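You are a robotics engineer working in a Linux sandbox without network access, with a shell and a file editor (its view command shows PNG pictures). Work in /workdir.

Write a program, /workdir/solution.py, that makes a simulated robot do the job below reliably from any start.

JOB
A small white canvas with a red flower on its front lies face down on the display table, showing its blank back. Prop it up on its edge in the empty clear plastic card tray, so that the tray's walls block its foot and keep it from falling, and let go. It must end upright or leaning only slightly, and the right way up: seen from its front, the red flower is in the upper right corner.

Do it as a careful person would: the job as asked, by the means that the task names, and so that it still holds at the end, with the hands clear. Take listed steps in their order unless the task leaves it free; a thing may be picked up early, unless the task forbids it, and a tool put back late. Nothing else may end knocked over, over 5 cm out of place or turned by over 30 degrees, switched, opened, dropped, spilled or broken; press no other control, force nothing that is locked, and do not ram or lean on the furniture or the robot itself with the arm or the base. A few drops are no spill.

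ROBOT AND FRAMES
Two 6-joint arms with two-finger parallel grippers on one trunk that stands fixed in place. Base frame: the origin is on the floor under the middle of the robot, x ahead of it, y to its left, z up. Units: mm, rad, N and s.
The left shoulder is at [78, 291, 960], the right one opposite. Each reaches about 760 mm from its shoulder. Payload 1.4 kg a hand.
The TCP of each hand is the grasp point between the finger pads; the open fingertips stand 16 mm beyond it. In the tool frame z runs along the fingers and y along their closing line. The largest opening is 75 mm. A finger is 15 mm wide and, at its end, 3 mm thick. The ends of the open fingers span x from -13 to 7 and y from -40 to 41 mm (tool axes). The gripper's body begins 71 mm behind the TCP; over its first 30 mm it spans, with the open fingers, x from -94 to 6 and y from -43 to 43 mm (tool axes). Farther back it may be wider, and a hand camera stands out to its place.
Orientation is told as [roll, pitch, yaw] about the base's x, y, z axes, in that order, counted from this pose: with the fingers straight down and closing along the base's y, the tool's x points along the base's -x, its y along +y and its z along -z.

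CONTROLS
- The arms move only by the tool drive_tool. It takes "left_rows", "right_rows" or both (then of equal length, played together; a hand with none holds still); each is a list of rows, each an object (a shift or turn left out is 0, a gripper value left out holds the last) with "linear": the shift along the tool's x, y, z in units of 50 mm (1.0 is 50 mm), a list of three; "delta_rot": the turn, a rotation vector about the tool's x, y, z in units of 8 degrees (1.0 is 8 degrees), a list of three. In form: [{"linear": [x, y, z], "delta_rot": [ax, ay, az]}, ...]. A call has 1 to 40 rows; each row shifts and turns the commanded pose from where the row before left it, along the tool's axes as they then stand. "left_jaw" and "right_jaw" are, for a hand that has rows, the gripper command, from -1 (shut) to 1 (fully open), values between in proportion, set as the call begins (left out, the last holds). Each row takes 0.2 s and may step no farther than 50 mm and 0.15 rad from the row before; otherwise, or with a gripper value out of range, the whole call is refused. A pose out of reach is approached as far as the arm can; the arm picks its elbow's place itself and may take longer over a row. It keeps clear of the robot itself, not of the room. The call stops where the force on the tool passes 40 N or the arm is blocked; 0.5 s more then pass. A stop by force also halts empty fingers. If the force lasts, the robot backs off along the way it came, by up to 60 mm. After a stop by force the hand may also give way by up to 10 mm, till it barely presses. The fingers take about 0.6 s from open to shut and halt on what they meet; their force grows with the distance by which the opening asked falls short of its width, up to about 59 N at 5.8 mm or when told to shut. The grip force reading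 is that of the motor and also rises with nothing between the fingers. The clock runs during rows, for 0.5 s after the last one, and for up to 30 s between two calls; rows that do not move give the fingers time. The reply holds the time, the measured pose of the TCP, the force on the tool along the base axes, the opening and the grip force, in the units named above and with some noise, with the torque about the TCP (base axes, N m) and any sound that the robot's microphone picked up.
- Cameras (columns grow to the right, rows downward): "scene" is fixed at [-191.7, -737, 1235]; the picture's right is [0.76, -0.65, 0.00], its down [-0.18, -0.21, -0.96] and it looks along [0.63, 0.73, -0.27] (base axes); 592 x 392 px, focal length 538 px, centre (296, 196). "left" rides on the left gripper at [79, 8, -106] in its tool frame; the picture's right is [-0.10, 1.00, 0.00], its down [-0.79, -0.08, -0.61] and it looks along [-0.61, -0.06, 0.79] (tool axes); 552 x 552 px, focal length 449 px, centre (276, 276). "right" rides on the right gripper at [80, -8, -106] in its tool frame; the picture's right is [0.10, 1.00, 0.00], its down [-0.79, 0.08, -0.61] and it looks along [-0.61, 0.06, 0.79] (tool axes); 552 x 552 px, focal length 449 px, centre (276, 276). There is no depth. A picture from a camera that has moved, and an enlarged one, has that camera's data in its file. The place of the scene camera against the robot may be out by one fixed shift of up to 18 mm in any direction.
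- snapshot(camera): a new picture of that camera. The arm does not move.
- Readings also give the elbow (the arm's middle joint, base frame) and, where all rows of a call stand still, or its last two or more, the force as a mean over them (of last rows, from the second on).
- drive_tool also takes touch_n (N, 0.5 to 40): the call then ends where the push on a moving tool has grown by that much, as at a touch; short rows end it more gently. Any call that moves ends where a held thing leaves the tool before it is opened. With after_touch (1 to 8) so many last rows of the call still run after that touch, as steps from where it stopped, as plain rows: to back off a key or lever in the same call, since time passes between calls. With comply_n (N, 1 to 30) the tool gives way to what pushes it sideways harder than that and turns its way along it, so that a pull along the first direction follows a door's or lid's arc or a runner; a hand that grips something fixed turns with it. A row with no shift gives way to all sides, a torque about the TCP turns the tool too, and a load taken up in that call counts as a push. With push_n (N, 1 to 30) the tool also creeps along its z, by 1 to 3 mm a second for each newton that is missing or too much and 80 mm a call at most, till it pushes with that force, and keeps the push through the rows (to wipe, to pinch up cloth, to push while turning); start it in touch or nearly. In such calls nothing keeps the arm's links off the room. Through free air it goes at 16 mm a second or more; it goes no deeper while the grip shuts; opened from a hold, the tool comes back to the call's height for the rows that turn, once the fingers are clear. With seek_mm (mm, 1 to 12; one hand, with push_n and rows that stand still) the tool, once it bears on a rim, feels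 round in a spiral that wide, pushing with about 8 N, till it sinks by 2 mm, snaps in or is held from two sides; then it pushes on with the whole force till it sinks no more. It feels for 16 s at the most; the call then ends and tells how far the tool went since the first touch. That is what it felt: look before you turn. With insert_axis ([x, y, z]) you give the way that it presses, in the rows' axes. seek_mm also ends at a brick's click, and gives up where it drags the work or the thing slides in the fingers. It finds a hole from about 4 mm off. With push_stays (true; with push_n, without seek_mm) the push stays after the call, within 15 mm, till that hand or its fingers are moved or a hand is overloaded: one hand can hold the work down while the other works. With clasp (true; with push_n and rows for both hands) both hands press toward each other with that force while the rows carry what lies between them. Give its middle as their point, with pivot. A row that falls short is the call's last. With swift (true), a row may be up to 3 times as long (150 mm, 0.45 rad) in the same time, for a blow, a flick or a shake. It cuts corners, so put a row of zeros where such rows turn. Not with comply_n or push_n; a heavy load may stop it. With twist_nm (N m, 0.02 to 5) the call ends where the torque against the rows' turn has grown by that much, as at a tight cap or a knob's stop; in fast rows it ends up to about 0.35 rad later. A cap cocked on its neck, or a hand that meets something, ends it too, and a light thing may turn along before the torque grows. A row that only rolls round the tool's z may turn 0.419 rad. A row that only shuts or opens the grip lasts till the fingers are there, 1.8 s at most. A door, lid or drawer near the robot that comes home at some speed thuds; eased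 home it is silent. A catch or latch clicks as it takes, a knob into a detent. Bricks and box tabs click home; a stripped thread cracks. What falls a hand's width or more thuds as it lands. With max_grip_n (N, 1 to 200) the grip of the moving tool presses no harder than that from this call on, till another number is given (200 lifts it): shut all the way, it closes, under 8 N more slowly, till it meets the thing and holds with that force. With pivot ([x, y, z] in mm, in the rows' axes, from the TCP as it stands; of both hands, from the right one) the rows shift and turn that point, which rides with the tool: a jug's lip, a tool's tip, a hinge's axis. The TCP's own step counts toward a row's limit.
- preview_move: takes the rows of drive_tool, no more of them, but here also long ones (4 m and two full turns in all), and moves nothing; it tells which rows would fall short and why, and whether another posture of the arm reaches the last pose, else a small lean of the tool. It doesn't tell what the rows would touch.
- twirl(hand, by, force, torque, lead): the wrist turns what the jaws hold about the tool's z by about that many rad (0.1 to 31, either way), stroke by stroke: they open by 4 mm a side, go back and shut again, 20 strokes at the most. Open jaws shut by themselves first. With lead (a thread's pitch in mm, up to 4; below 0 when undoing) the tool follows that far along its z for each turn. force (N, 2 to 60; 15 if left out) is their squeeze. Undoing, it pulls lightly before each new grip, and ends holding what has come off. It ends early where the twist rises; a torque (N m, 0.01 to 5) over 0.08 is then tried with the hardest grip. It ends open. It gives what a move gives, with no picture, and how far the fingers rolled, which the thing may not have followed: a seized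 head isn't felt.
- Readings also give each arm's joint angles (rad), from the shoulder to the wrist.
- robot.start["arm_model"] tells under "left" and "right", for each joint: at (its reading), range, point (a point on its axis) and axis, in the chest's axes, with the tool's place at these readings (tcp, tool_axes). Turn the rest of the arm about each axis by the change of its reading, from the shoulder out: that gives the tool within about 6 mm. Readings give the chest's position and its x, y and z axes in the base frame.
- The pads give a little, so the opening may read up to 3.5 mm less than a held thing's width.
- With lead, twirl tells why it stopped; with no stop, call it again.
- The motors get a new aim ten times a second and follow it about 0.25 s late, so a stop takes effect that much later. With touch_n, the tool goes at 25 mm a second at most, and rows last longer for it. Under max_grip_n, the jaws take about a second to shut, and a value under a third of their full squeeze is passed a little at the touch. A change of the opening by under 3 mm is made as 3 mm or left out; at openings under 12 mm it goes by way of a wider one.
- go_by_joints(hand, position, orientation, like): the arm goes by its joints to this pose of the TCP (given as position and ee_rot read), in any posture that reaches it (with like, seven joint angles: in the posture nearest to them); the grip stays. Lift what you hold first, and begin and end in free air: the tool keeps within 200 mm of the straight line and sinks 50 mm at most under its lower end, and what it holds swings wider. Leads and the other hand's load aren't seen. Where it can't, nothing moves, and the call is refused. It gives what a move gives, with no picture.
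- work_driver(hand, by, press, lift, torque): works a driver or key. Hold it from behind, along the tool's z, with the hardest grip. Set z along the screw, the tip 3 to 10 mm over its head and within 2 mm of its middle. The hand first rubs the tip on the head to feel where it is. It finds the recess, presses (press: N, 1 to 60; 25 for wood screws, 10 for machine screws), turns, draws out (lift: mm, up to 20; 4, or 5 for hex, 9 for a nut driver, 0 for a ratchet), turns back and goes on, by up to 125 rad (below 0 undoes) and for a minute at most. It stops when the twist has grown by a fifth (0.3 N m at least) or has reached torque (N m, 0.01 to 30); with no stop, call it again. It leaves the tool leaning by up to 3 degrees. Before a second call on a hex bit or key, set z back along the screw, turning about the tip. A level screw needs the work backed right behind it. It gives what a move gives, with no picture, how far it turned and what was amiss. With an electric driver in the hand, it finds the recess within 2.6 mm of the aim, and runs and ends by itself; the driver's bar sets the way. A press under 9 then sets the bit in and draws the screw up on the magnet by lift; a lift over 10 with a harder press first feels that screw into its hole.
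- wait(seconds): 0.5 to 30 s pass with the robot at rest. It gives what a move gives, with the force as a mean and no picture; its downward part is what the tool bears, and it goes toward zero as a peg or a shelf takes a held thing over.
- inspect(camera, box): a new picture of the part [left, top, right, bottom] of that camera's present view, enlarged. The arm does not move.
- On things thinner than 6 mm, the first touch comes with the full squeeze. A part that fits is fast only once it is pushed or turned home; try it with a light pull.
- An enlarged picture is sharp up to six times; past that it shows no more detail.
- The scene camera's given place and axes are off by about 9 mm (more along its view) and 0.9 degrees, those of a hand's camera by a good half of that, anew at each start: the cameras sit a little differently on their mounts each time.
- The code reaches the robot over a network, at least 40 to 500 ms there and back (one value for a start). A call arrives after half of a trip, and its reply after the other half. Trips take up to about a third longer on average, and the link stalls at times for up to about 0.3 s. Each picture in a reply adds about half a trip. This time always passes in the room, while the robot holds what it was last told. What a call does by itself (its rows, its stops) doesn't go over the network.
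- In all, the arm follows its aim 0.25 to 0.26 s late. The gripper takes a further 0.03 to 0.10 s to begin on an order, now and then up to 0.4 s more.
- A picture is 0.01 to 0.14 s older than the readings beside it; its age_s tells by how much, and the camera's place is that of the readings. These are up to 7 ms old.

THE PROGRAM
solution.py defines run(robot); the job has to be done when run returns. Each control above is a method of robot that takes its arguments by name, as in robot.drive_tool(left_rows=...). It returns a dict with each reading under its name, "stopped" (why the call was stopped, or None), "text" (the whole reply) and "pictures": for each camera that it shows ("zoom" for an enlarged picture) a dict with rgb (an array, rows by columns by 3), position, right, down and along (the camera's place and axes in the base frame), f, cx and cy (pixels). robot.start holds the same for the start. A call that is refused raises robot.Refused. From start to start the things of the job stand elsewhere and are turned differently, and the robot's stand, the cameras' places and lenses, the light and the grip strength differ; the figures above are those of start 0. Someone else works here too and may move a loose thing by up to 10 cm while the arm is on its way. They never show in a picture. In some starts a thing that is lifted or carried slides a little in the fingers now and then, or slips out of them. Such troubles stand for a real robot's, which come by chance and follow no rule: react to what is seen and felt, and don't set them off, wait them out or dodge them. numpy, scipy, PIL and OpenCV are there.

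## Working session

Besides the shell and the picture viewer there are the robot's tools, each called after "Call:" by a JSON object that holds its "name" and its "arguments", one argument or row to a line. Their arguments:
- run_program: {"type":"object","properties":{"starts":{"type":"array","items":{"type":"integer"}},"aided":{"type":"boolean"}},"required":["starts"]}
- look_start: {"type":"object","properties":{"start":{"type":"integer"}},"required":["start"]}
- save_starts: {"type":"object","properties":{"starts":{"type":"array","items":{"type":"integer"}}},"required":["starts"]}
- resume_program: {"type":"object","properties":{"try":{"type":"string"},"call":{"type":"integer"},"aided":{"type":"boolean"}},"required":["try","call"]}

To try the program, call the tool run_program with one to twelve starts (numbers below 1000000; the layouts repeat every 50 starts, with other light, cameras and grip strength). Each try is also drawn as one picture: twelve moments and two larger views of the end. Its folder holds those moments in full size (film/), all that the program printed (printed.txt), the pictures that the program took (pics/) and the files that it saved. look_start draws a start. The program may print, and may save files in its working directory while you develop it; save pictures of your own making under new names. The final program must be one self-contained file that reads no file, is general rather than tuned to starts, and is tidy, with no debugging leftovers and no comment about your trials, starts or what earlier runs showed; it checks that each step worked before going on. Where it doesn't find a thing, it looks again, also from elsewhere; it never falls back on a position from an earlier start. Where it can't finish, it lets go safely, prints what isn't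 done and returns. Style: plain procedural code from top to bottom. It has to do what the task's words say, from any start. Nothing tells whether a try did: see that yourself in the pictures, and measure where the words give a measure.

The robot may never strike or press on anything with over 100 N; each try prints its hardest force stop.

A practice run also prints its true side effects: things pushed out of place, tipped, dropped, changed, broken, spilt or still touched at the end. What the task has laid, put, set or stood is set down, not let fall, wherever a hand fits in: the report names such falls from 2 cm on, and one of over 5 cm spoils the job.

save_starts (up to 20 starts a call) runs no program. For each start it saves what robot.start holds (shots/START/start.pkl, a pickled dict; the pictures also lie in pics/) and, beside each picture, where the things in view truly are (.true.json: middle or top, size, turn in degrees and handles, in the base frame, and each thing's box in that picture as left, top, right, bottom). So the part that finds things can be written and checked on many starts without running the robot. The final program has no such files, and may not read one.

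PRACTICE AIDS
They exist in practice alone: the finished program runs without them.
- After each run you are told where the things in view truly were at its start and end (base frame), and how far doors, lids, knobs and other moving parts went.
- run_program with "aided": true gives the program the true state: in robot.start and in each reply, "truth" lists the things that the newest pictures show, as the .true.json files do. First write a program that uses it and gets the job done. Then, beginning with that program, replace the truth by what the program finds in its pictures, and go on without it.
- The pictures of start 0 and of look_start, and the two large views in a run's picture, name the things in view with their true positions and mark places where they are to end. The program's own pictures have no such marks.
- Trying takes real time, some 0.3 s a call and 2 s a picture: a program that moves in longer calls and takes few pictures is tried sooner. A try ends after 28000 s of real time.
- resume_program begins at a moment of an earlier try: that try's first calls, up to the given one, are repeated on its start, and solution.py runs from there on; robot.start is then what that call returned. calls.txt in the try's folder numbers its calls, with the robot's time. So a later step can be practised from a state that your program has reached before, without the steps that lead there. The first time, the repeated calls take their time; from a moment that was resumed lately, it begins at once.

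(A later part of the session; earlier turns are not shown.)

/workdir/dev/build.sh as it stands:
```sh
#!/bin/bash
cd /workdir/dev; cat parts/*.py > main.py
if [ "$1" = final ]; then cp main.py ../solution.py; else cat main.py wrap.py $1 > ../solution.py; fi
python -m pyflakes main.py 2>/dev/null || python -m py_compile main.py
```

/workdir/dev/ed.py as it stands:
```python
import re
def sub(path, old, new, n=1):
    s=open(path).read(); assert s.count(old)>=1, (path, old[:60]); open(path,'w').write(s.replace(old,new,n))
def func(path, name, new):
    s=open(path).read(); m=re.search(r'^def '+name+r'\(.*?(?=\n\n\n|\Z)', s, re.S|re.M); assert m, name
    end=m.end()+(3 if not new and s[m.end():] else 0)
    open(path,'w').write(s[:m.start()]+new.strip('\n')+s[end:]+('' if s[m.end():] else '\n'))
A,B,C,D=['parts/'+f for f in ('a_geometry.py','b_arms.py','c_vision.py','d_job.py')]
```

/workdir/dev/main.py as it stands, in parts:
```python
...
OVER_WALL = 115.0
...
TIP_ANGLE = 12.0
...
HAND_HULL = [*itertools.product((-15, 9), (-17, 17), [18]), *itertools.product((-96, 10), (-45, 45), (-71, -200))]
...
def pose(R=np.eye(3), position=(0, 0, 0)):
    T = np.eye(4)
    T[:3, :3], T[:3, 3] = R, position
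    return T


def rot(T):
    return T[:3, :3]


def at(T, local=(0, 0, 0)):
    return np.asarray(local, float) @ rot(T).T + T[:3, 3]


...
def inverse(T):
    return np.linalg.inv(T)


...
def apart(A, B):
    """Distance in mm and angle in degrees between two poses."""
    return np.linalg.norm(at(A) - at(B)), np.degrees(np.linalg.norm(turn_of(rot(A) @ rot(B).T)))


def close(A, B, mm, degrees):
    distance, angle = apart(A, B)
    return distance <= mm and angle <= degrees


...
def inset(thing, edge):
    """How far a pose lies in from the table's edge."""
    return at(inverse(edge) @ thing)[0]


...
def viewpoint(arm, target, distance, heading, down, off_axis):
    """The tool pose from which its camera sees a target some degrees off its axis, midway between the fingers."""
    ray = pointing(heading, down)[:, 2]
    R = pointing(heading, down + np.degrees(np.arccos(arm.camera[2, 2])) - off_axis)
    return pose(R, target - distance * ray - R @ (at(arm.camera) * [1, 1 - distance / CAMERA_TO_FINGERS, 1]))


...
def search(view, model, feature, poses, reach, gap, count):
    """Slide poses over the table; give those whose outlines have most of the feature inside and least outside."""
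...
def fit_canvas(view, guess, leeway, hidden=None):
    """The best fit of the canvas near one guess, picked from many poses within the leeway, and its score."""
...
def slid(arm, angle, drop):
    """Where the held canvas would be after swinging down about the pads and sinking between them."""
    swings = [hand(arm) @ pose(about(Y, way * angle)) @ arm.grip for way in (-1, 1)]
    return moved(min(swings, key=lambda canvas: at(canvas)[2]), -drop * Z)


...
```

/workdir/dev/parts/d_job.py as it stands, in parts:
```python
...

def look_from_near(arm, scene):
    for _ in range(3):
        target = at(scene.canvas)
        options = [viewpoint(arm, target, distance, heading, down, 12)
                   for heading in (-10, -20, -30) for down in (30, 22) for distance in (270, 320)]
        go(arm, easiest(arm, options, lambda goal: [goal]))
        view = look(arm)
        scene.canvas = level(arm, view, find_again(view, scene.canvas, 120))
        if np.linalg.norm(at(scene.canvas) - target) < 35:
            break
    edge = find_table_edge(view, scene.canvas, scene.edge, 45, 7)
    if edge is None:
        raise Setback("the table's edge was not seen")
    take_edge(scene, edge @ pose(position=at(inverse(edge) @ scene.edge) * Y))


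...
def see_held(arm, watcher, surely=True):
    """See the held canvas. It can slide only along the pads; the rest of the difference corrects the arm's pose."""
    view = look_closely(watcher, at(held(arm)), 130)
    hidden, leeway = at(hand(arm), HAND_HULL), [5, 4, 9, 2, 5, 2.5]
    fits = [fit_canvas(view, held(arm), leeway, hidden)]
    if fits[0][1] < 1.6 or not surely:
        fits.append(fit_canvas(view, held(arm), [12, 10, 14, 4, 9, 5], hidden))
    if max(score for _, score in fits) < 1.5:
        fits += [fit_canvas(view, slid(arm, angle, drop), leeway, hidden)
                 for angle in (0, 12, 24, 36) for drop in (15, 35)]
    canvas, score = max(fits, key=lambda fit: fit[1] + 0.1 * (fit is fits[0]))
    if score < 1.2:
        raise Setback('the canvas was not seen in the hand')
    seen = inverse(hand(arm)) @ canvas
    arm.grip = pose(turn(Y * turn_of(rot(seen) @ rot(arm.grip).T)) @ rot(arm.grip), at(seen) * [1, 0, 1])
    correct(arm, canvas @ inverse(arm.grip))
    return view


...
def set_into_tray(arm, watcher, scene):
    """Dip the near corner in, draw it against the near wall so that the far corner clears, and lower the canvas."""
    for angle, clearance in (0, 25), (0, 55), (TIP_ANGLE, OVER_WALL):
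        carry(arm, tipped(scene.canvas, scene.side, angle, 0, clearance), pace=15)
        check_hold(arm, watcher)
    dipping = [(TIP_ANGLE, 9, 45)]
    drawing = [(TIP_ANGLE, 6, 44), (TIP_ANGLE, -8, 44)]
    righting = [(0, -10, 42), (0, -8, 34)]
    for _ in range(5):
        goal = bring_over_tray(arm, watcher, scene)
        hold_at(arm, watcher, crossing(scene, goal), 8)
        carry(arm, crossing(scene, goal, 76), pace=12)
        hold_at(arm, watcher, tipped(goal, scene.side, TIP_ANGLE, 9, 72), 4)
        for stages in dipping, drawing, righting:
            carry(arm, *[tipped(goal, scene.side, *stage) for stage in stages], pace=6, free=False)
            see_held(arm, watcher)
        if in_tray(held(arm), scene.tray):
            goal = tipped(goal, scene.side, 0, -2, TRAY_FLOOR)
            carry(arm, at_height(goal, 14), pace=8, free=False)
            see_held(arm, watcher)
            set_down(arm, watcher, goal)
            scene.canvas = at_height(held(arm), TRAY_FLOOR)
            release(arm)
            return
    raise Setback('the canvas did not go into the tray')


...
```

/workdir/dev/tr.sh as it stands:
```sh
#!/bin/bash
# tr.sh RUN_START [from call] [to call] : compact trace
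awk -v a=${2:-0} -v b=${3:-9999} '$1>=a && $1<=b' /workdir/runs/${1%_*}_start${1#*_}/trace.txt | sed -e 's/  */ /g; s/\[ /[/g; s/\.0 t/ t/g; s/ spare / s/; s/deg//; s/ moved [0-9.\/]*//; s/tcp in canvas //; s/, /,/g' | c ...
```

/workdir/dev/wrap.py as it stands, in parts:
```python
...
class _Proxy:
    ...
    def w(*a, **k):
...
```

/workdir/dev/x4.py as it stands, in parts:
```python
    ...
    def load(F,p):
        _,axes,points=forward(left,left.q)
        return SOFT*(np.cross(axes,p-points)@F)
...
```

View /workdir/runs/051_start261/film.png

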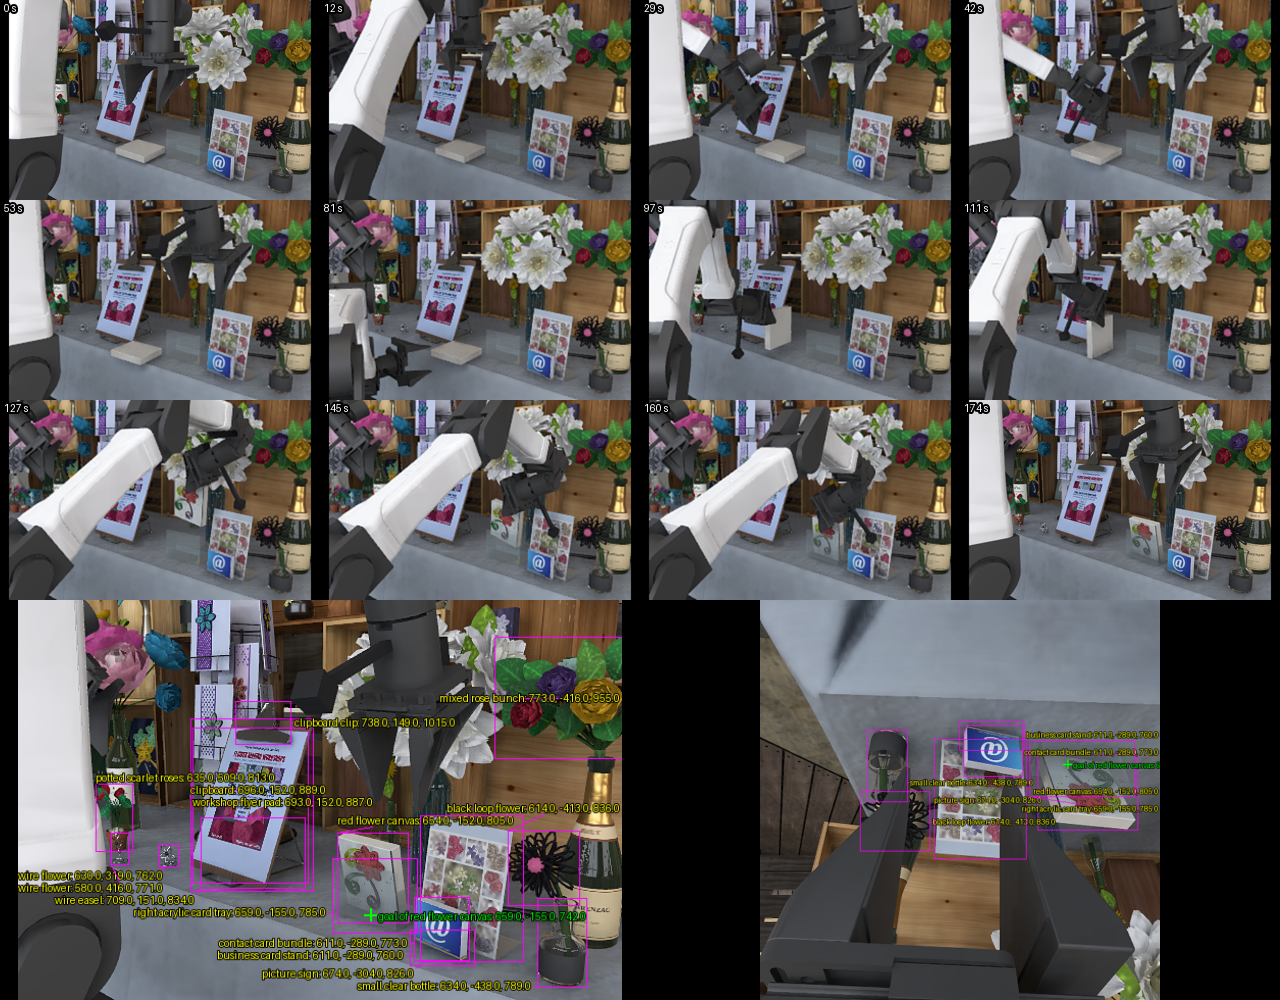

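Call:
{"name": "run_program", "arguments": {
  "starts": [289,269,263,267,276,297,284,256],
  "aided": true
}}

```text
start 289: the program ran to its end; ended at 175 s after 88 calls; force stops 0; side effects: none; picture: runs/052_start289/film.png
truly, at the start (base frame, mm): red flower canvas middle [642.0, 31.0, 752.0], turned -180.0 degrees; right card tray top [751.0, -60.0, 742.0], turned 1.0 degrees; black loop flower middle [664.0, -363.0, 836.0], turned -89.0 degrees; contact card bundle middle [661.0, -239.0, 773.0], turned -104.0 degrees; business card stand middle [661.0, -239.0, 760.0], turned -104.0 degrees; picture sign middle [714.0, -252.0, 826.0], turned -104.0 degrees
truly, at the end (base frame, mm): red flower canvas middle [751.0, -66.0, 804.0], turned -179.0 degrees; right card tray top [748.0, -61.0, 742.0], turned 1.0 degrees; workshop flyer pad middle [743.0, 202.0, 887.0], turned -95.0 degrees; clipboard middle [746.0, 202.0, 889.0], turned -95.0 degrees; clipboard clip middle [788.0, 199.0, 1015.0], turned to -1.1 degrees (shut -3.0, open 25.0); wire flower middle [680.0, 369.0, 762.0], turned -90.0 degrees; wire flower middle [630.0, 466.0, 771.0], turned -102.0 degrees; black loop flower middle [664.0, -363.0, 836.0], turned -89.0 degrees; wire easel middle [759.0, 201.0, 834.0], turned -95.0 degrees; potted scarlet roses middle [685.0, 559.0, 813.0], turned -90.0 degrees; green flower card middle [875.0, 439.0, 1019.0], turned -90.0 degrees; contact card bundle middle [661.0, -239.0, 773.0], turned -104.0 degrees; small clear bottle middle [684.0, -388.0, 789.0], turned -90.0 degrees; picture sign middle [714.0, -252.0, 826.0], turned -104.0 degrees; business card stand middle [661.0, -239.0, 760.0], turned -104.0 degrees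; purple flower card middle [875.0, 439.0, 1220.0], turned -90.0 degrees
truly, parts that move: clipboard clip turns from -3 (shut) to 25 (open) degrees: -1.1 at the start, -1.1 to -1.1 on the way, -1.1 at the end
Setback: the canvas slid in the fingers.
Done: the canvas stands upright in the tray.

start 269: the program ran to its end; ended at 179 s after 85 calls; force stops 0; side effects: none; picture: runs/052_start269/film.png
truly, at the start (base frame, mm): red flower canvas middle [593.0, 31.0, 752.0], turned 180.0 degrees; right card tray top [634.0, -125.0, 742.0], turned -174.0 degrees; contact card bundle middle [611.0, -239.0, 773.0], turned -104.0 degrees; black loop flower middle [614.0, -363.0, 836.0], turned -89.0 degrees; right acrylic card tray middle [634.0, -125.0, 785.0], turned -174.0 degrees; picture sign middle [664.0, -252.0, 826.0], turned -104.0 degrees; business card stand middle [611.0, -239.0, 760.0], turned -104.0 degrees
truly, at the end (base frame, mm): red flower canvas middle [632.0, -122.0, 804.0], turned -174.0 degrees; right card tray top [630.0, -125.0, 742.0], turned -174.0 degrees; workshop flyer pad middle [693.0, 202.0, 887.0], turned -95.0 degrees; black loop flower middle [614.0, -363.0, 836.0], turned -89.0 degrees; clipboard middle [696.0, 202.0, 889.0], turned -95.0 degrees; clipboard clip middle [738.0, 199.0, 1015.0], turned to -1.1 degrees (shut -3.0, open 25.0); wire easel middle [709.0, 201.0, 834.0], turned -95.0 degrees; contact card bundle middle [611.0, -239.0, 773.0], turned -104.0 degrees; picture sign middle [664.0, -252.0, 826.0], turned -104.0 degrees; small clear bottle middle [634.0, -388.0, 789.0], turned -90.0 degrees; business card stand middle [611.0, -239.0, 760.0], turned -104.0 degrees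; mixed rose bunch middle [773.0, -366.0, 955.0], turned -90.0 degrees; right acrylic card tray middle [630.0, -125.0, 785.0], turned -174.0 degrees; gold-necked bottle middle [776.0, -386.0, 869.0], turned -90.0 degrees
truly, parts that move: clipboard clip turns from -3 (shut) to 25 (open) degrees: -1.1 at the start, -1.1 to -1.1 on the way, -1.1 at the end; card spinner carousel turns from 0 (shut) to 360 (open) degrees: 0 at the start, 0 to 0 on the way, 0 at the end
Done: the canvas stands upright in the tray.

start 263: the program ran to its end; ended at 156 s after 74 calls; force stops 0; side effects: none; picture: runs/052_start263/film.png
truly, at the start (base frame, mm): red flower canvas middle [593.0, 31.0, 752.0], turned 180.0 degrees; right card tray top [615.0, -111.0, 742.0], turned 170.0 degrees; right acrylic card tray middle [615.0, -111.0, 785.0], turned 170.0 degrees; contact card bundle middle [611.0, -239.0, 773.0], turned -104.0 degrees; black loop flower middle [614.0, -363.0, 836.0], turned -89.0 degrees; picture sign middle [664.0, -252.0, 826.0], turned -104.0 degrees; business card stand middle [611.0, -239.0, 760.0], turned -104.0 degrees; workshop flyer pad middle [693.0, 202.0, 887.0], turned -95.0 degrees; clipboard middle [697.0, 202.0, 889.0], turned -95.0 degrees; clipboard clip middle [738.0, 199.0, 1015.0], turned to -1.1 degrees (shut -3.0, open 25.0)
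truly, at the end (base frame, mm): red flower canvas middle [615.0, -101.0, 804.0], turned 170.0 degrees; right card tray top [610.0, -109.0, 742.0], turned 170.0 degrees; workshop flyer pad middle [693.0, 202.0, 887.0], turned -95.0 degrees; clipboard middle [696.0, 202.0, 889.0], turned -95.0 degrees; clipboard clip middle [738.0, 199.0, 1015.0], turned to -1.1 degrees (shut -3.0, open 25.0); black loop flower middle [614.0, -363.0, 836.0], turned -89.0 degrees; wire easel middle [709.0, 201.0, 834.0], turned -95.0 degrees; contact card bundle middle [611.0, -239.0, 773.0], turned -104.0 degrees; small clear bottle middle [634.0, -388.0, 789.0], turned -90.0 degrees; picture sign middle [664.0, -252.0, 826.0], turned -104.0 degrees; business card stand middle [611.0, -239.0, 760.0], turned -104.0 degrees; mixed rose bunch middle [773.0, -366.0, 955.0], turned -90.0 degrees; right acrylic card tray middle [610.0, -109.0, 785.0], turned 170.0 degrees; gold-necked bottle middle [776.0, -386.0, 869.0], turned -90.0 degrees
truly, parts that move: clipboard clip turns from -3 (shut) to 25 (open) degrees: -1.1 at the start, -1.1 to -1.1 on the way, -1.1 at the end; card spinner carousel turns from 0 (shut) to 360 (open) degrees: 0 at the start, 0 to 0 on the way, 0 at the end
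Done: the canvas stands upright in the tray.

start 267: the program ran to its end; ended at 227 s after 100 calls; force stops 0; side effects: none; picture: runs/052_start267/film.png
truly, at the start (base frame, mm): red flower canvas middle [592.0, -19.0, 752.0], turned 180.0 degrees; right card tray top [622.0, -149.0, 742.0], turned -19.0 degrees; black loop flower middle [614.0, -413.0, 836.0], turned -89.0 degrees; contact card bundle middle [611.0, -289.0, 773.0], turned -104.0 degrees; picture sign middle [664.0, -302.0, 826.0], turned -104.0 degrees; right acrylic card tray middle [622.0, -149.0, 785.0], turned -19.0 degrees; business card stand middle [611.0, -289.0, 760.0], turned -104.0 degrees; small clear bottle middle [634.0, -438.0, 789.0], turned -90.0 degrees
truly, at the end (base frame, mm): red flower canvas middle [618.0, -149.0, 804.0], turned 162.0 degrees; right card tray top [617.0, -147.0, 742.0], turned -19.0 degrees; workshop flyer pad middle [693.0, 152.0, 887.0], turned -95.0 degrees; clipboard middle [696.0, 152.0, 889.0], turned -95.0 degrees; black loop flower middle [614.0, -413.0, 836.0], turned -89.0 degrees; clipboard clip middle [738.0, 149.0, 1015.0], turned to -1.1 degrees (shut -3.0, open 25.0); wire flower middle [630.0, 319.0, 762.0], turned -90.0 degrees; wire flower middle [580.0, 416.0, 771.0], turned -102.0 degrees; wire easel middle [709.0, 151.0, 834.0], turned -95.0 degrees; contact card bundle middle [611.0, -289.0, 773.0], turned -104.0 degrees; picture sign middle [664.0, -302.0, 826.0], turned -104.0 degrees; business card stand middle [611.0, -289.0, 760.0], turned -104.0 degrees; small clear bottle middle [634.0, -438.0, 789.0], turned -90.0 degrees; green flower card middle [825.0, 389.0, 1019.0], turned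 -90.0 degrees; potted scarlet roses middle [635.0, 509.0, 813.0], turned -90.0 degrees; pink flower card middle [849.0, 331.0, 1107.0], turned -90.0 degrees
truly, parts that move: clipboard clip turns from -3 (shut) to 25 (open) degrees: -1.1 at the start, -1.1 to -1.1 on the way, -1.1 at the end
Setback: the canvas slid in the fingers.
Done: the canvas stands upright in the tray.

start 276: the program ran to its end; ended at 155 s after 73 calls; force stops 0; side effects: none; picture: runs/052_start276/film.png
truly, at the start (base frame, mm): red flower canvas middle [593.0, 31.0, 752.0], turned 180.0 degrees; right card tray top [606.0, -112.0, 742.0], turned 157.0 degrees; contact card bundle middle [611.0, -239.0, 773.0], turned -104.0 degrees; right acrylic card tray middle [606.0, -112.0, 785.0], turned 157.0 degrees; picture sign middle [664.0, -252.0, 826.0], turned -104.0 degrees; business card stand middle [611.0, -239.0, 760.0], turned -104.0 degrees; wire flower middle [580.0, 466.0, 771.0], turned -102.0 degrees; potted scarlet roses middle [635.0, 559.0, 813.0], turned -90.0 degrees
truly, at the end (base frame, mm): red flower canvas middle [607.0, -103.0, 804.0], turned 158.0 degrees; right card tray top [602.0, -108.0, 742.0], turned 158.0 degrees; workshop flyer pad middle [693.0, 202.0, 887.0], turned -95.0 degrees; clipboard middle [696.0, 202.0, 889.0], turned -95.0 degrees; clipboard clip middle [738.0, 199.0, 1015.0], turned to -1.1 degrees (shut -3.0, open 25.0); black loop flower middle [614.0, -363.0, 836.0], turned -89.0 degrees; wire easel middle [709.0, 201.0, 834.0], turned -95.0 degrees; contact card bundle middle [611.0, -239.0, 773.0], turned -104.0 degrees; picture sign middle [664.0, -252.0, 826.0], turned -104.0 degrees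; small clear bottle middle [634.0, -388.0, 789.0], turned -90.0 degrees; green flower card middle [825.0, 439.0, 1019.0], turned -90.0 degrees; business card stand middle [611.0, -239.0, 760.0], turned -104.0 degrees; pink flower card middle [849.0, 381.0, 1107.0], turned -90.0 degrees; mixed rose bunch middle [773.0, -366.0, 955.0], turned -90.0 degrees; right acrylic card tray middle [602.0, -108.0, 785.0], turned 158.0 degrees; green and yellow flower card middle [904.0, 333.0, 1019.0], turned 30.0 degrees
truly, parts that move: clipboard clip turns from -3 (shut) to 25 (open) degrees: -1.1 at the start, -1.1 to -1.1 on the way, -1.1 at the end; card spinner carousel turns from 0 (shut) to 360 (open) degrees: 0 at the start, 0 to 0 on the way, 0 at the end
Done: the canvas stands upright in the tray.

start 297: the program ran to its end; ended at 247 s after 113 calls; force stops 0; side effects: none; picture: runs/052_start297/film.png
truly, at the start (base frame, mm): red flower canvas middle [592.0, 31.0, 752.0], turned -180.0 degrees; right card tray top [701.0, -60.0, 742.0], turned 1.0 degrees; contact card bundle middle [611.0, -239.0, 773.0], turned -104.0 degrees; black loop flower middle [614.0, -363.0, 836.0], turned -89.0 degrees; picture sign middle [664.0, -252.0, 826.0], turned -104.0 degrees; workshop flyer pad middle [693.0, 202.0, 887.0], turned -95.0 degrees; business card stand middle [611.0, -239.0, 760.0], turned -104.0 degrees; clipboard middle [697.0, 202.0, 889.0], turned -95.0 degrees; clipboard clip middle [738.0, 199.0, 1015.0], turned to -1.1 degrees (shut -3.0, open 25.0); wire easel middle [709.0, 201.0, 834.0], turned -95.0 degrees
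truly, at the end (base frame, mm): red flower canvas middle [703.0, -69.0, 804.0], turned -179.0 degrees; right card tray top [700.0, -62.0, 742.0], turned 1.0 degrees; workshop flyer pad middle [693.0, 202.0, 887.0], turned -95.0 degrees; clipboard middle [696.0, 202.0, 889.0], turned -95.0 degrees; clipboard clip middle [738.0, 199.0, 1015.0], turned to -1.1 degrees (shut -3.0, open 25.0); wire flower middle [630.0, 369.0, 762.0], turned -90.0 degrees; black loop flower middle [614.0, -363.0, 836.0], turned -89.0 degrees; wire easel middle [709.0, 201.0, 834.0], turned -95.0 degrees; wire flower middle [580.0, 466.0, 771.0], turned -102.0 degrees; green flower card middle [825.0, 439.0, 1019.0], turned -90.0 degrees; potted scarlet roses middle [635.0, 559.0, 813.0], turned -90.0 degrees; contact card bundle middle [611.0, -239.0, 773.0], turned -104.0 degrees; picture sign middle [664.0, -252.0, 826.0], turned -104.0 degrees; small clear bottle middle [634.0, -388.0, 789.0], turned -90.0 degrees; pink flower card middle [849.0, 381.0, 1107.0], turned -90.0 degrees; business card stand middle [611.0, -239.0, 760.0], turned -104.0 degrees
truly, parts that move: clipboard clip turns from -3 (shut) to 25 (open) degrees: -1.1 at the start, -1.1 to -1.1 on the way, -1.1 at the end
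Setback: the canvas slid in the fingers.
Setback: the canvas slid in the fingers.
Done: the canvas stands upright in the tray.

start 284: the program ran to its end; ended at 372 s after 165 calls; force stops 0; side effects: none; picture: runs/052_start284/film.png
truly, at the start (base frame, mm): red flower canvas middle [642.0, 31.0, 752.0], turned -180.0 degrees; right card tray top [751.0, -60.0, 742.0], turned 1.0 degrees; wire flower middle [630.0, 466.0, 771.0], turned -102.0 degrees; black loop flower middle [664.0, -363.0, 836.0], turned -89.0 degrees; contact card bundle middle [661.0, -239.0, 773.0], turned -104.0 degrees; business card stand middle [661.0, -239.0, 760.0], turned -104.0 degrees
truly, at the end (base frame, mm): red flower canvas middle [673.0, 47.0, 794.0], turned 97.0 degrees; right card tray top [751.0, -60.0, 742.0], turned 1.0 degrees; black loop flower middle [664.0, -363.0, 836.0], turned -89.0 degrees; wire flower middle [630.0, 466.0, 771.0], turned -102.0 degrees; contact card bundle middle [661.0, -239.0, 773.0], turned -104.0 degrees; small clear bottle middle [684.0, -388.0, 789.0], turned -90.0 degrees; picture sign middle [714.0, -252.0, 826.0], turned -104.0 degrees; business card stand middle [661.0, -239.0, 760.0], turned -104.0 degrees; wire flower middle [680.0, 369.0, 762.0], turned -90.0 degrees; workshop flyer pad middle [743.0, 202.0, 887.0], turned -95.0 degrees; clipboard middle [746.0, 202.0, 889.0], turned -95.0 degrees; potted scarlet roses middle [685.0, 559.0, 813.0], turned -90.0 degrees; clipboard clip middle [788.0, 199.0, 1015.0], turned to -1.1 degrees (shut -3.0, open 25.0); mixed rose bunch middle [823.0, -366.0, 955.0], turned -90.0 degrees
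truly, parts that move: clipboard clip turns from -3 (shut) to 25 (open) degrees: -1.1 at the start, -1.1 to -1.1 on the way, -1.1 at the end
Setback: the canvas was not seen in the hand.
Setback while letting go: stopped in row 14 (right hand): the arm was blocked; the commanded pose is now the measured one.
Setback: the canvas and the tray were not found.
Setback: the canvas and the tray were not found.
Setback: the canvas and the tray were not found.
Setback: the canvas and the tray were not found.
Not done: the canvas does not stand upright in the tray.

start 256: the program ran to its end; ended at 399 s after 158 calls; force stops 0; side effects: none; picture: runs/052_start256/film.png
truly, at the start (base frame, mm): red flower canvas middle [643.0, 81.0, 752.0], turned 180.0 degrees; right card tray top [686.0, -64.0, 742.0], turned -160.0 degrees
truly, at the end (base frame, mm): red flower canvas middle [686.0, -59.0, 804.0], turned -160.0 degrees; right card tray top [685.0, -63.0, 742.0], turned -160.0 degrees; workshop flyer pad middle [743.0, 252.0, 887.0], turned -95.0 degrees; clipboard middle [746.0, 252.0, 889.0], turned -95.0 degrees; clipboard clip middle [788.0, 249.0, 1015.0], turned to -1.1 degrees (shut -3.0, open 25.0); wire easel middle [759.0, 251.0, 834.0], turned -95.0 degrees; wire flower middle [680.0, 419.0, 762.0], turned -90.0 degrees; wire flower middle [630.0, 516.0, 771.0], turned -102.0 degrees; black loop flower middle [664.0, -313.0, 836.0], turned -89.0 degrees; green flower card middle [875.0, 489.0, 1019.0], turned -90.0 degrees; potted scarlet roses middle [685.0, 609.0, 813.0], turned -90.0 degrees; pink flower card middle [899.0, 431.0, 1107.0], turned -90.0 degrees; small clear bottle middle [684.0, -338.0, 789.0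], turned -90.0 degrees; green and yellow flower card middle [954.0, 383.0, 1019.0], turned 30.0 degrees; contact card bundle middle [661.0, -189.0, 773.0], turned -104.0 degrees; picture sign middle [714.0, -202.0, 826.0], turned -104.0 degrees
truly, parts that move: clipboard clip turns from -3 (shut) to 25 (open) degrees: -1.1 at the start, -1.1 to -1.1 on the way, -1.1 at the end
Setback: the table's edge was not seen.
Setback: the table's edge was not seen.
Setback: the table's edge was not seen.
Done: the canvas stands upright in the tray.
```

```bash
cd /workdir/dev; n=$(grep -m1 SETBACK ../runs/052_start284/trace.txt | awk '{print $1}'); ./tr.sh 052_284 $((n-14)) $((n+12)) | cut -c1-125
```

```text
 55 135.7 FIT C [661.2 43.8 819.0 hx8.4 upz+ t2.8] score 1.61 | C=[642,40,818] y-175 t3 T=[751,-60,785] y1 t0
 55 135.7 FIT C [660.7 44.6 819.5 hx9.2 upz+ t2.7] score 1.73 | C=[642,40,818] y-175 t3 T=[751,-60,785] y1 t0
 55 135.7 held h 16 [-31.9 0. 34.1] dip 6.2 corr [-1. -0.1 5.9] [33. -1. -5.7]
 55 135.7 flower [660.7 44.6 819.5 hx9.2 upz+ t2.7]
 55 135.7 > stand_on_spot
 56 139.3 go r [638.5 34.7 847.1] err [-0.1 0.6 2.2] 0.2 s25 w24.4 C=[652,36,816] y-174 t0
 57 139.3 FIT C [670.8 42.3 818.4 hx9.5 upz+ t0.6] score 1.86 | C=[652,36,816] y-174 t0 T=[751,-60,785] y1 t0
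 57 139.3 held h 16.8 [-32.9 0. 31.3] dip 6.7 corr [-1.6 -0.2 5.7] [32.7 0.7 -5.7]
 57 139.3 > set_down
 58 142.0 go r [637.5 34.5 828.3] err [0.8 1.5 5.6] 0.9 s25 w24.4 C=[652,36,801] y-174 t1
 59 142.0 FIT C [670.8 42.3 803.4 hx9.7 upz+ t1.0] score 1.92 | C=[652,36,801] y-174 t1 T=[751,-60,785] y1 t0
 59 142.0 held h 1.6 [-32.7 0. 30.9] dip 6.7 corr [-1.4 -0.2 5.5] [32.7 0.9 -5.7]
 59 142.0 > shift_grip
 60 144.4 jaw r 52 -> 51.6 C=[652,37,801] y-174 t0
 61 146.2 go r [652.1 39. 830. ] err [1.1 -1.2 -0.3] 0.4 s22 w51.6 C=[652,37,801] y-174 t0
 62 148.6 jaw r 0 -> 24.4 C=[652,36,801] y-174 t1
 63 149.6 > set_into_tray
 64 151.0 go r [653.2 37.8 854.7] err [-1.3 1.6 -3.3] 0.5 s22 w24.4 C=[652,35,823] y-174 t1
 65 151.0 FIT C [670.7 41.7 825.0 hx10.0 upz+ t0.4] score 1.89 | C=[652,35,823] y-174 t1 T=[751,-60,785] y1 t0
 65 151.0 held h 23.3 [-18.6 0.1 26.6] dip 15.7 corr [-1.2 -0.1 5.4] [32.9 -0.1 -5.7]
 66 153.8 go r [652.5 39.2 882.6] err [-0.1 -0.3 -1.8] 0.2 s21 w24.4 C=[652,36,851] y-174 t1
 67 153.8 FIT C [670.8 41.6 853.2 hx9.4 upz+ t0.0] score 1.86 | C=[652,36,851] y-174 t1 T=[751,-60,785] y1 t0
 67 153.8 held h 52.1 [-18.7 0.1 27.5] dip 15.5 corr [-1.3 -0.2 4.9] [32.9 -0.4 -5.7]
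 68 157.7 go r [633.5 36. 949. ] err [-0.7 0.8 -2. ] 0.4 s26 w24.4 C=[607,33,858] y-172 t42
 69 157.7 FIT C [657.0 31.8 914.9 hx12.7 upz+ t3.2] score 0.71 | C=[607,33,858] y-172 t42 T=[751,-60,785] y1 t0
 69 157.7 FIT C [660.1 22.9 913.4 hx17.5 upz+ t4.2] score 0.85 | C=[607,33,858] y-172 t42 T=[751,-60,785] y1 t0
 69 157.7 FIT C [644.6 35.7 910.5 hx11.7 upz+ t10.5] score 0.54 | C=[607,33,858] y-172 t42 T=[751,-60,785] y1 t0
 69 157.7 FIT C [653.4 38.4 873.0 hx10.0 upz+ t11.7] score 0.68 | C=[607,33,858] y-172 t42 T=[751,-60,785] y1 t0
 69 157.7 FIT C [657.1 31.9 915.0 hx12.4 upz+ t3.3] score 0.79 | C=[607,33,858] y-172 t42 T=[751,-60,785] y1 t0
 69 157.7 FIT C [655.2 36.1 872.2 hx7.3 upz+ t10.6] score 0.56 | C=[607,33,858] y-172 t42 T=[751,-60,785] y1 t0
 69 157.7 FIT C [655.7 35.7 915.3 hx12.1 upz+ t4.4] score 0.52 | C=[607,33,858] y-172 t42 T=[751,-60,785] y1 t0
 69 157.7 FIT C [650.5 41.5 869.7 hx9.5 upz+ t3.5] score 0.50 | C=[607,33,858] y-172 t42 T=[751,-60,785] y1 t0
 69 157.7 FIT C [646.3 39.2 884.9 hx11.3 upz+ t40.8] score 0.92 | C=[607,33,858] y-172 t42 T=[751,-60,785] y1 t0
 69 157.7 FIT C [645.7 43.5 887.4 hx8.4 upz+ t41.5] score 0.97 | C=[607,33,858] y-172 t42 T=[751,-60,785] y1 t0
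 69 157.7 SETBACK the canvas was not seen in the hand ['do_job','place','set_into_tray','check_hold','see_held'] C=[607,33,85
 69 157.7 > let_go
 69 157.7 > carry_to_spot
 70 171.8 go r [651.5 37.1 848.5] err [17.9 2.5 56.8] 9.4 s22 w24.4 C=[627,35,820] y-170 t53
 71 175.8 !! stopped in row 14 (right hand): the arm was blocked; the commanded pose is now the measured one {}
 72 177.2 jaw r 75 -> 74.8 C=[673,47,794] y97 t90
 73 181.8 go r [380. -350. 1000.] err [-4.4 2.1 -7. ] 3.5 s28 w74.8 C=[673,47,794] y97 t90
 73 181.8 > let_go
 74 182.8 jaw l 75 -> 74.5 C=[673,47,794] y97 t90
 75 186.1 go l [380. 350. 1000.] err [0.7 0.1 4.2] 0.9 s28 w74.5 C=[673,47,794] y97 t90
 75 186.1 > do_job
 75 186.1 > survey
 76 187.3 go l [380. 350. 1000.] err [-0.6 0.7 -1.2] 0.2 s28 w74.5 C=[673,47,794] y97 t90
 77 189.9 go r [472.3 -137.9 1010.8] err [-5.6 1.7 -7.7] 2.7 s10 w74.8 C=[673,47,794] y97 t90
 78 189.9 FIT C [783.7 132.5 748.5 hx-54.8 upy- t4.5] score 0.97 | C=[673,47,794] y97 t90 T=[751,-60,785] y1 t0
 78 189.9 FIT C [675.4 41.8 795.7 hx4.2 upz+ t7.5] score 1.83 | C=[673,47,794] y97 t90 T=[751,-60,785] y1 t0
 78 189.9 level [648.6 30.4 801.0 hx4.4 upz+ t0.0] tilt [-2.9 6.9 0. ] offset [-0. 0. 37.5]
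 78 189.9 EDGE [580.1 32.6 740.0 hx4.0 upz+ t0.0] inset 68.3
 78 189.9 > find_tray
 78 189.9 FIT T [742.5 -71.2 741.9 hx0.8 upz+ t2.1] score 0.56 | C=[673,47,794] y97 t90 T=[751,-60,785] y1 t0
 79 189.9 FIT T [734.9 -75.3 743.0 hx1.4 upz+ t2.4] score 0.63 | C=[673,47,794] y97 t90 T=[751,-60,785] y1 t0
 80 189.9 FIT T [735.1 -75.4 742.9 hx1.5 upz+ t2.5] score 0.65 | C=[673,47,794] y97 t90 T=[751,-60,785] y1 t0
 81 199.2 go r [380. -350. 1000.] err [-0.9 -2.4 -2.6] 1.7 s28 w74.8 C=[673,47,794] y97 t90
```

View /workdir/runs/052_start284/film.png

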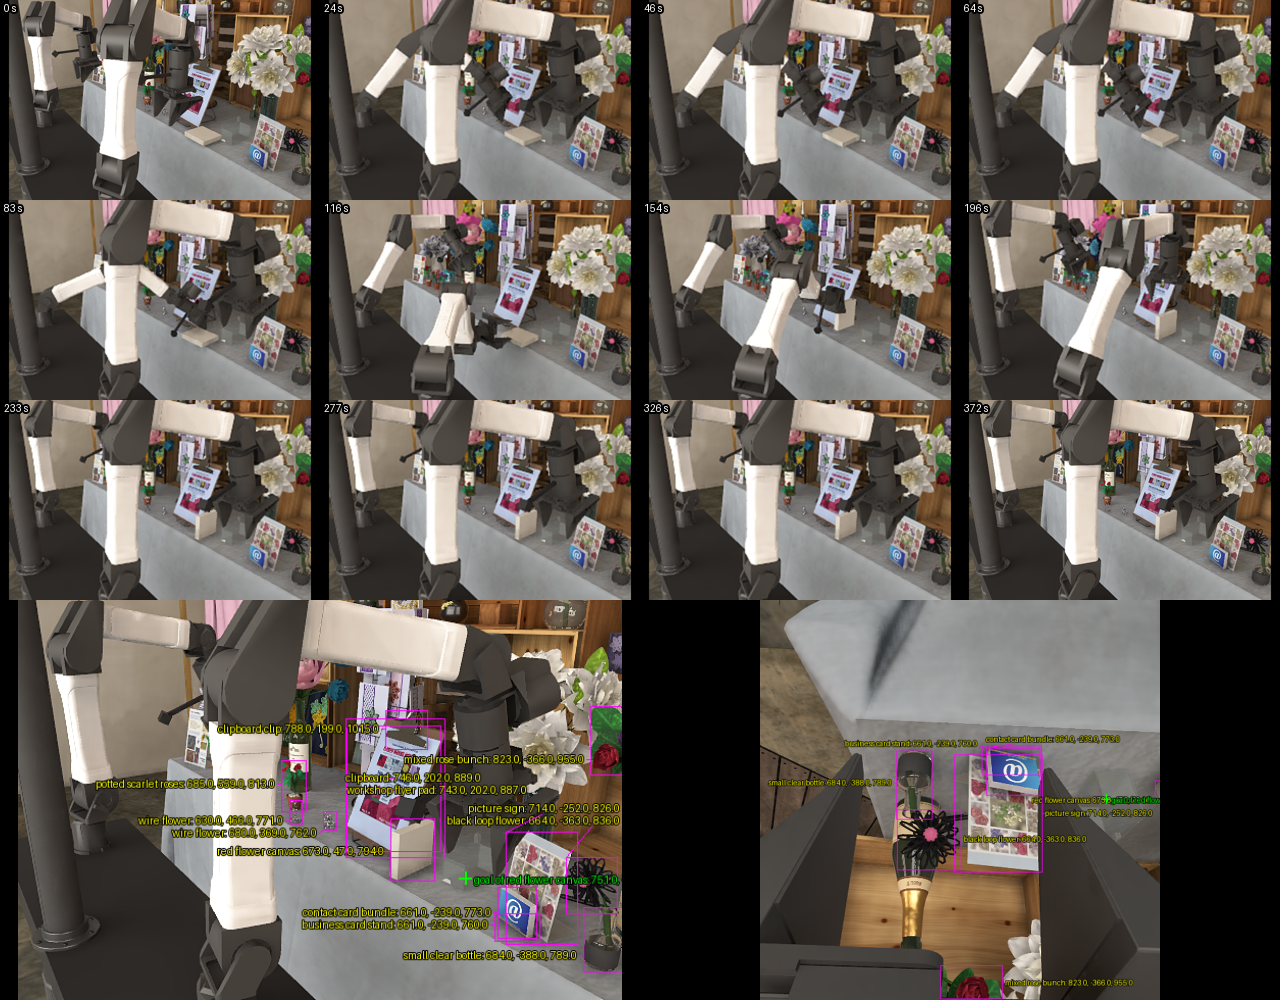

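```bash
cd /workdir/dev; cat > t4.py <<'EOF'
import re,glob
import numpy as np
n=0
for f in sorted(sum((glob.glob(f'/workdir/runs/0{r}_start*/trace.txt') for r in range(38,53)),[])):
    prev=None;n+=1;stage=''
    for l in open(f):
        m=re.search(r'> (\w+)',l)
        if m and 'jaw' not in l and m[1] in('stand_up','set_into_tray','bring_over_tray','carry_to_spot','stand_on_spot','let_go'): stage=m[1]; k=0
        if ' jaw r' in l: prev=None
        m=re.search(r'go r \[(.*?)\] err \[(.*?)\].* w(\S+) +C=\[(.*?)\] y(\S+) t(\S+)',l)
        if m and float(m[3])<30 and stage in('set_into_tray','bring_over_tray','carry_to_spot','stand_on_spot'):
            H=np.array(m[1].split(),float)+np.array(m[2].split(),float);C=np.array(m[4].split(','),float);d=H[2]-C[2];k+=1
            if prev is not None and (d-prev[0]>13 or float(m[3])<18) and stage!='let_go': print(f.split('/')[3],l.split()[0],stage,k,f'sank {d-prev[0]:.0f} tcp above centre {d:.0f} z {prev[1]:.0f}->{C[2]:.0f} tilt {m[6]} w{m[3]}')
            prev=d,C[2]
        if m and stage=='set_into_tray' and k==1 and float(m[3])<30 and C[2]<812: print(f.split('/')[3],l.split()[0],'first lift stayed',f'{d:.0f} {C[2]:.0f} t{m[6]}')
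print(n)
EOF
python t4.py
```

```text
038_start106 79 first lift stayed 57 804 t2
038_start106 92 first lift stayed 47 804 t1
038_start106 104 first lift stayed 50 807 t0
038_start106 106 carry_to_spot 1 sank 17 tcp above centre 67 z 807->802 tilt 1 w24.2
038_start133 68 set_into_tray 2 sank 35 tcp above centre 64 z 824->818 tilt 1 w24.5
038_start133 84 set_into_tray 2 sank 37 tcp above centre 68 z 821->814 tilt 0 w24.3
038_start134 57 first lift stayed 44 809 t9
039_start133 61 first lift stayed 53 802 t1
039_start133 63 carry_to_spot 1 sank 20 tcp above centre 73 z 802->801 tilt 0 w23.9
046_start228 41 first lift stayed 60 801 t0
049_start219 71 first lift stayed 50 802 t1
049_start219 121 first lift stayed 56 804 t3
050_start227 51 first lift stayed 52 804 t3
051_start289 70 set_into_tray 2 sank 43 tcp above centre 75 z 820->807 tilt 1 w24.0
052_start267 52 set_into_tray 2 sank 33 tcp above centre 61 z 822->831 tilt 13 w24.3
052_start284 68 set_into_tray 3 sank 59 tcp above centre 89 z 851->858 tilt 42 w24.4
052_start289 43 first lift stayed 56 801 t0
052_start297 51 first lift stayed 53 801 t1
052_start297 63 first lift stayed 51 801 t0
94
```

```bash
cd /workdir/dev; cat > t5.py <<'EOF'
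import pickle,time
from main import *
import main
L=pickle.load(open('/workdir/runs/052_start284/log.pkl','rb'))
F=[e for e in L if e[0]=='fit' and e[1]==69]
e=F[0];view=e[3];hid=e[8];C0=e[5][0]
# hand pose from hull
A=np.c_[np.array(HAND_HULL,float),np.ones(len(HAND_HULL))];M=np.linalg.lstsq(A,hid,rcond=None)[0];H=pose(M[:3].T,M[3])
main.hand=lambda arm:H
arm=SimpleNamespace(grip=inverse(H)@C0);t=time.time()
for angle in (24,36,48,60):
    print(angle,[f'{s:.2f} z{at(T)[2]:.0f} t{np.degrees(np.arccos(T[2,2])):.0f}' for T,s in (fit_canvas(view,slid(arm,angle,d),[5,4,9,2,5,2.5],hid) for d in (15,35,55))])
print((time.time()-t)/12)
EOF
python t5.py; ./tr.sh 052_256 | grep "EDGE\|SETBACK\|> drag\|> pull" | cut -c1-110 | head -24
```

```text
24 ['0.52 z915 t4', '0.50 z870 t3', '0.52 z871 t8']
36 ['0.92 z885 t41', '0.97 z887 t42', '1.49 z860 t41']
48 ['1.01 z888 t42', '1.72 z861 t41', '1.64 z860 t41']
60 ['0.82 z875 t46', '1.72 z861 t42', '1.77 z861 t42']
0.9226790467898051
 3 5.6 EDGE [604.3 76.4 740.0 hx0.5 upz+ t0.0] inset 43.0
 7 19.2 EDGE [598.8 74.4 740.0 hx-0.0 upz+ t0.0] inset 43.5
 7 19.2 > pull
 18 48.1 EDGE None False
 18 48.1 SETBACK the table's edge was not seen ['do_job','draw_over_edge','look_from_near'] C=[713,66,752] y17
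 28 70.7 EDGE [603.1 63.9 740.0 hx0.0 upz+ t0.0] inset 115.0
 32 84.5 EDGE None False
 32 84.5 SETBACK the table's edge was not seen ['do_job','draw_over_edge','look_from_near'] C=[713,66,752] y17
 42 107.4 EDGE [602.3 64.3 740.0 hx0.5 upz+ t0.0] inset 115.0
 46 121.2 EDGE [598.4 59.6 740.0 hx-0.0 upz+ t0.0] inset 114.7
 46 121.2 > drag
 55 150.7 EDGE None False
 55 150.7 SETBACK the table's edge was not seen ['do_job','draw_over_edge','look_from_near'] C=[682,68,752] y1
 65 173.7 EDGE [602.4 64.9 740.0 hx0.5 upz+ t0.0] inset 83.0
 69 188.1 EDGE [597.9 61.3 740.0 hx-0.5 upz+ t0.0] inset 82.9
 69 188.1 > drag
 78 219.0 EDGE [597.4 62.8 740.0 hx-0.5 upz+ t0.0] inset 70.5
 78 219.0 > drag
 89 252.2 EDGE [599.5 67.4 740.0 hx0.0 upz+ t0.0] inset 29.0
 89 252.2 > pull
 99 277.1 EDGE [598.0 66.4 740.0 hx-0.5 upz+ t0.0] inset 21.9
```

```bash
cd /workdir/dev; python show.py 052_256 e18p e46 e55p -s
```

```text
(no output)
```

View /tmp/a.png

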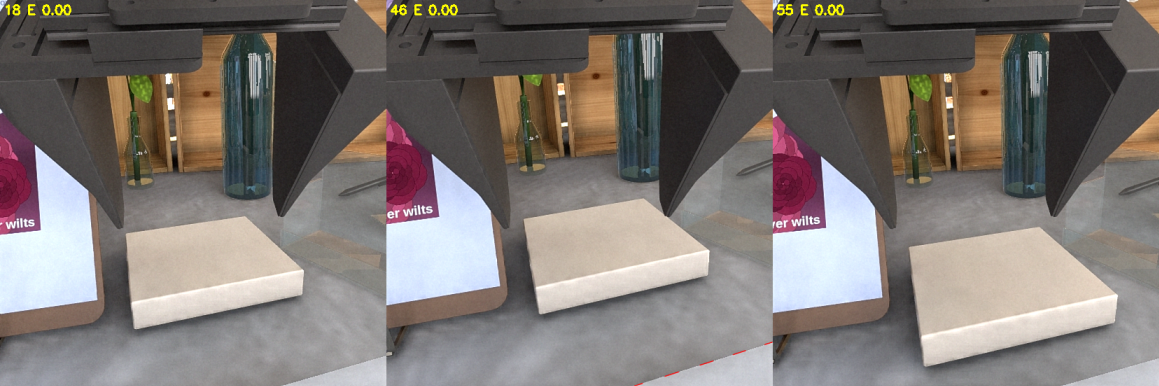

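```bash
cd /workdir/dev; cat > /tmp/e.py <<'EOF'
from ed import *
sub(D,'''def look_from_near(arm, scene):
    for _ in range(3):
        target = at(scene.canvas)
        options = [viewpoint(arm, target, distance, heading, down, 12)
''','''def look_from_near(arm, scene):
    """Measure the canvas and the table's edge in one picture, from farther back if they are far apart."""
    for _ in range(3):
        before, gap = scene.canvas, max(0, inset(scene.canvas, scene.edge) - 60)
        target = at(before) - gap / 3 * rot(scene.edge)[:, 0]
        options = [viewpoint(arm, target, distance + gap, heading, down, 12)
''')
sub(D,'''        if np.linalg.norm(at(scene.canvas) - target) < 35:
''','''        if close(scene.canvas, before, 35, 180):
''')
sub(D,'''for angle in (0, 12, 24, 36) for drop in (15, 35)]''','''for angle in range(0, 61, 12) for drop in (15, 35, 55)]''')
sub(D,'''(0, 25), (0, 55), (TIP_ANGLE, OVER_WALL):''','''(0, 25), (0, 55), (TIP_ANGLE / 2, 85), (TIP_ANGLE, OVER_WALL):''')
EOF
PYTHONPATH=. python /tmp/e.py; ./build.sh; ls x*.py; sed -n '1,3p;66,72p' ../runs/052_start284/calls.txt | cut -c1-150; sed -n '16,20p' ../runs/052_start256/calls.txt | cut -c1-150; head -c 1500 $(ls -t x*.py | head -1)
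```

```text
x1.py
x10.py
x2.py
x3.py
x4.py
x5.py
x6.py
x7.py
x8.py
x9.py
1 2.2 s drive_tool
2 4.4 s drive_tool
3 4.5 s snapshot
66 153.8 s drive_tool
67 153.9 s inspect
68 157.7 s drive_tool
69 157.8 s inspect
70 171.8 s drive_tool
71 175.8 s drive_tool
72 177.2 s drive_tool
16 44.2 s snapshot
17 48.1 s drive_tool
18 48.5 s snapshot
19 51.3 s drive_tool
20 52.8 s drive_tool

FLOWER_ANGLE = 165.0
```

Call:
{"name": "save_starts", "arguments": {
  "starts": [284]
}}

```text
shots/284: start.pkl, pics/000_scene.true.json, pics/000_right.true.json, pics/000_left.true.json
```

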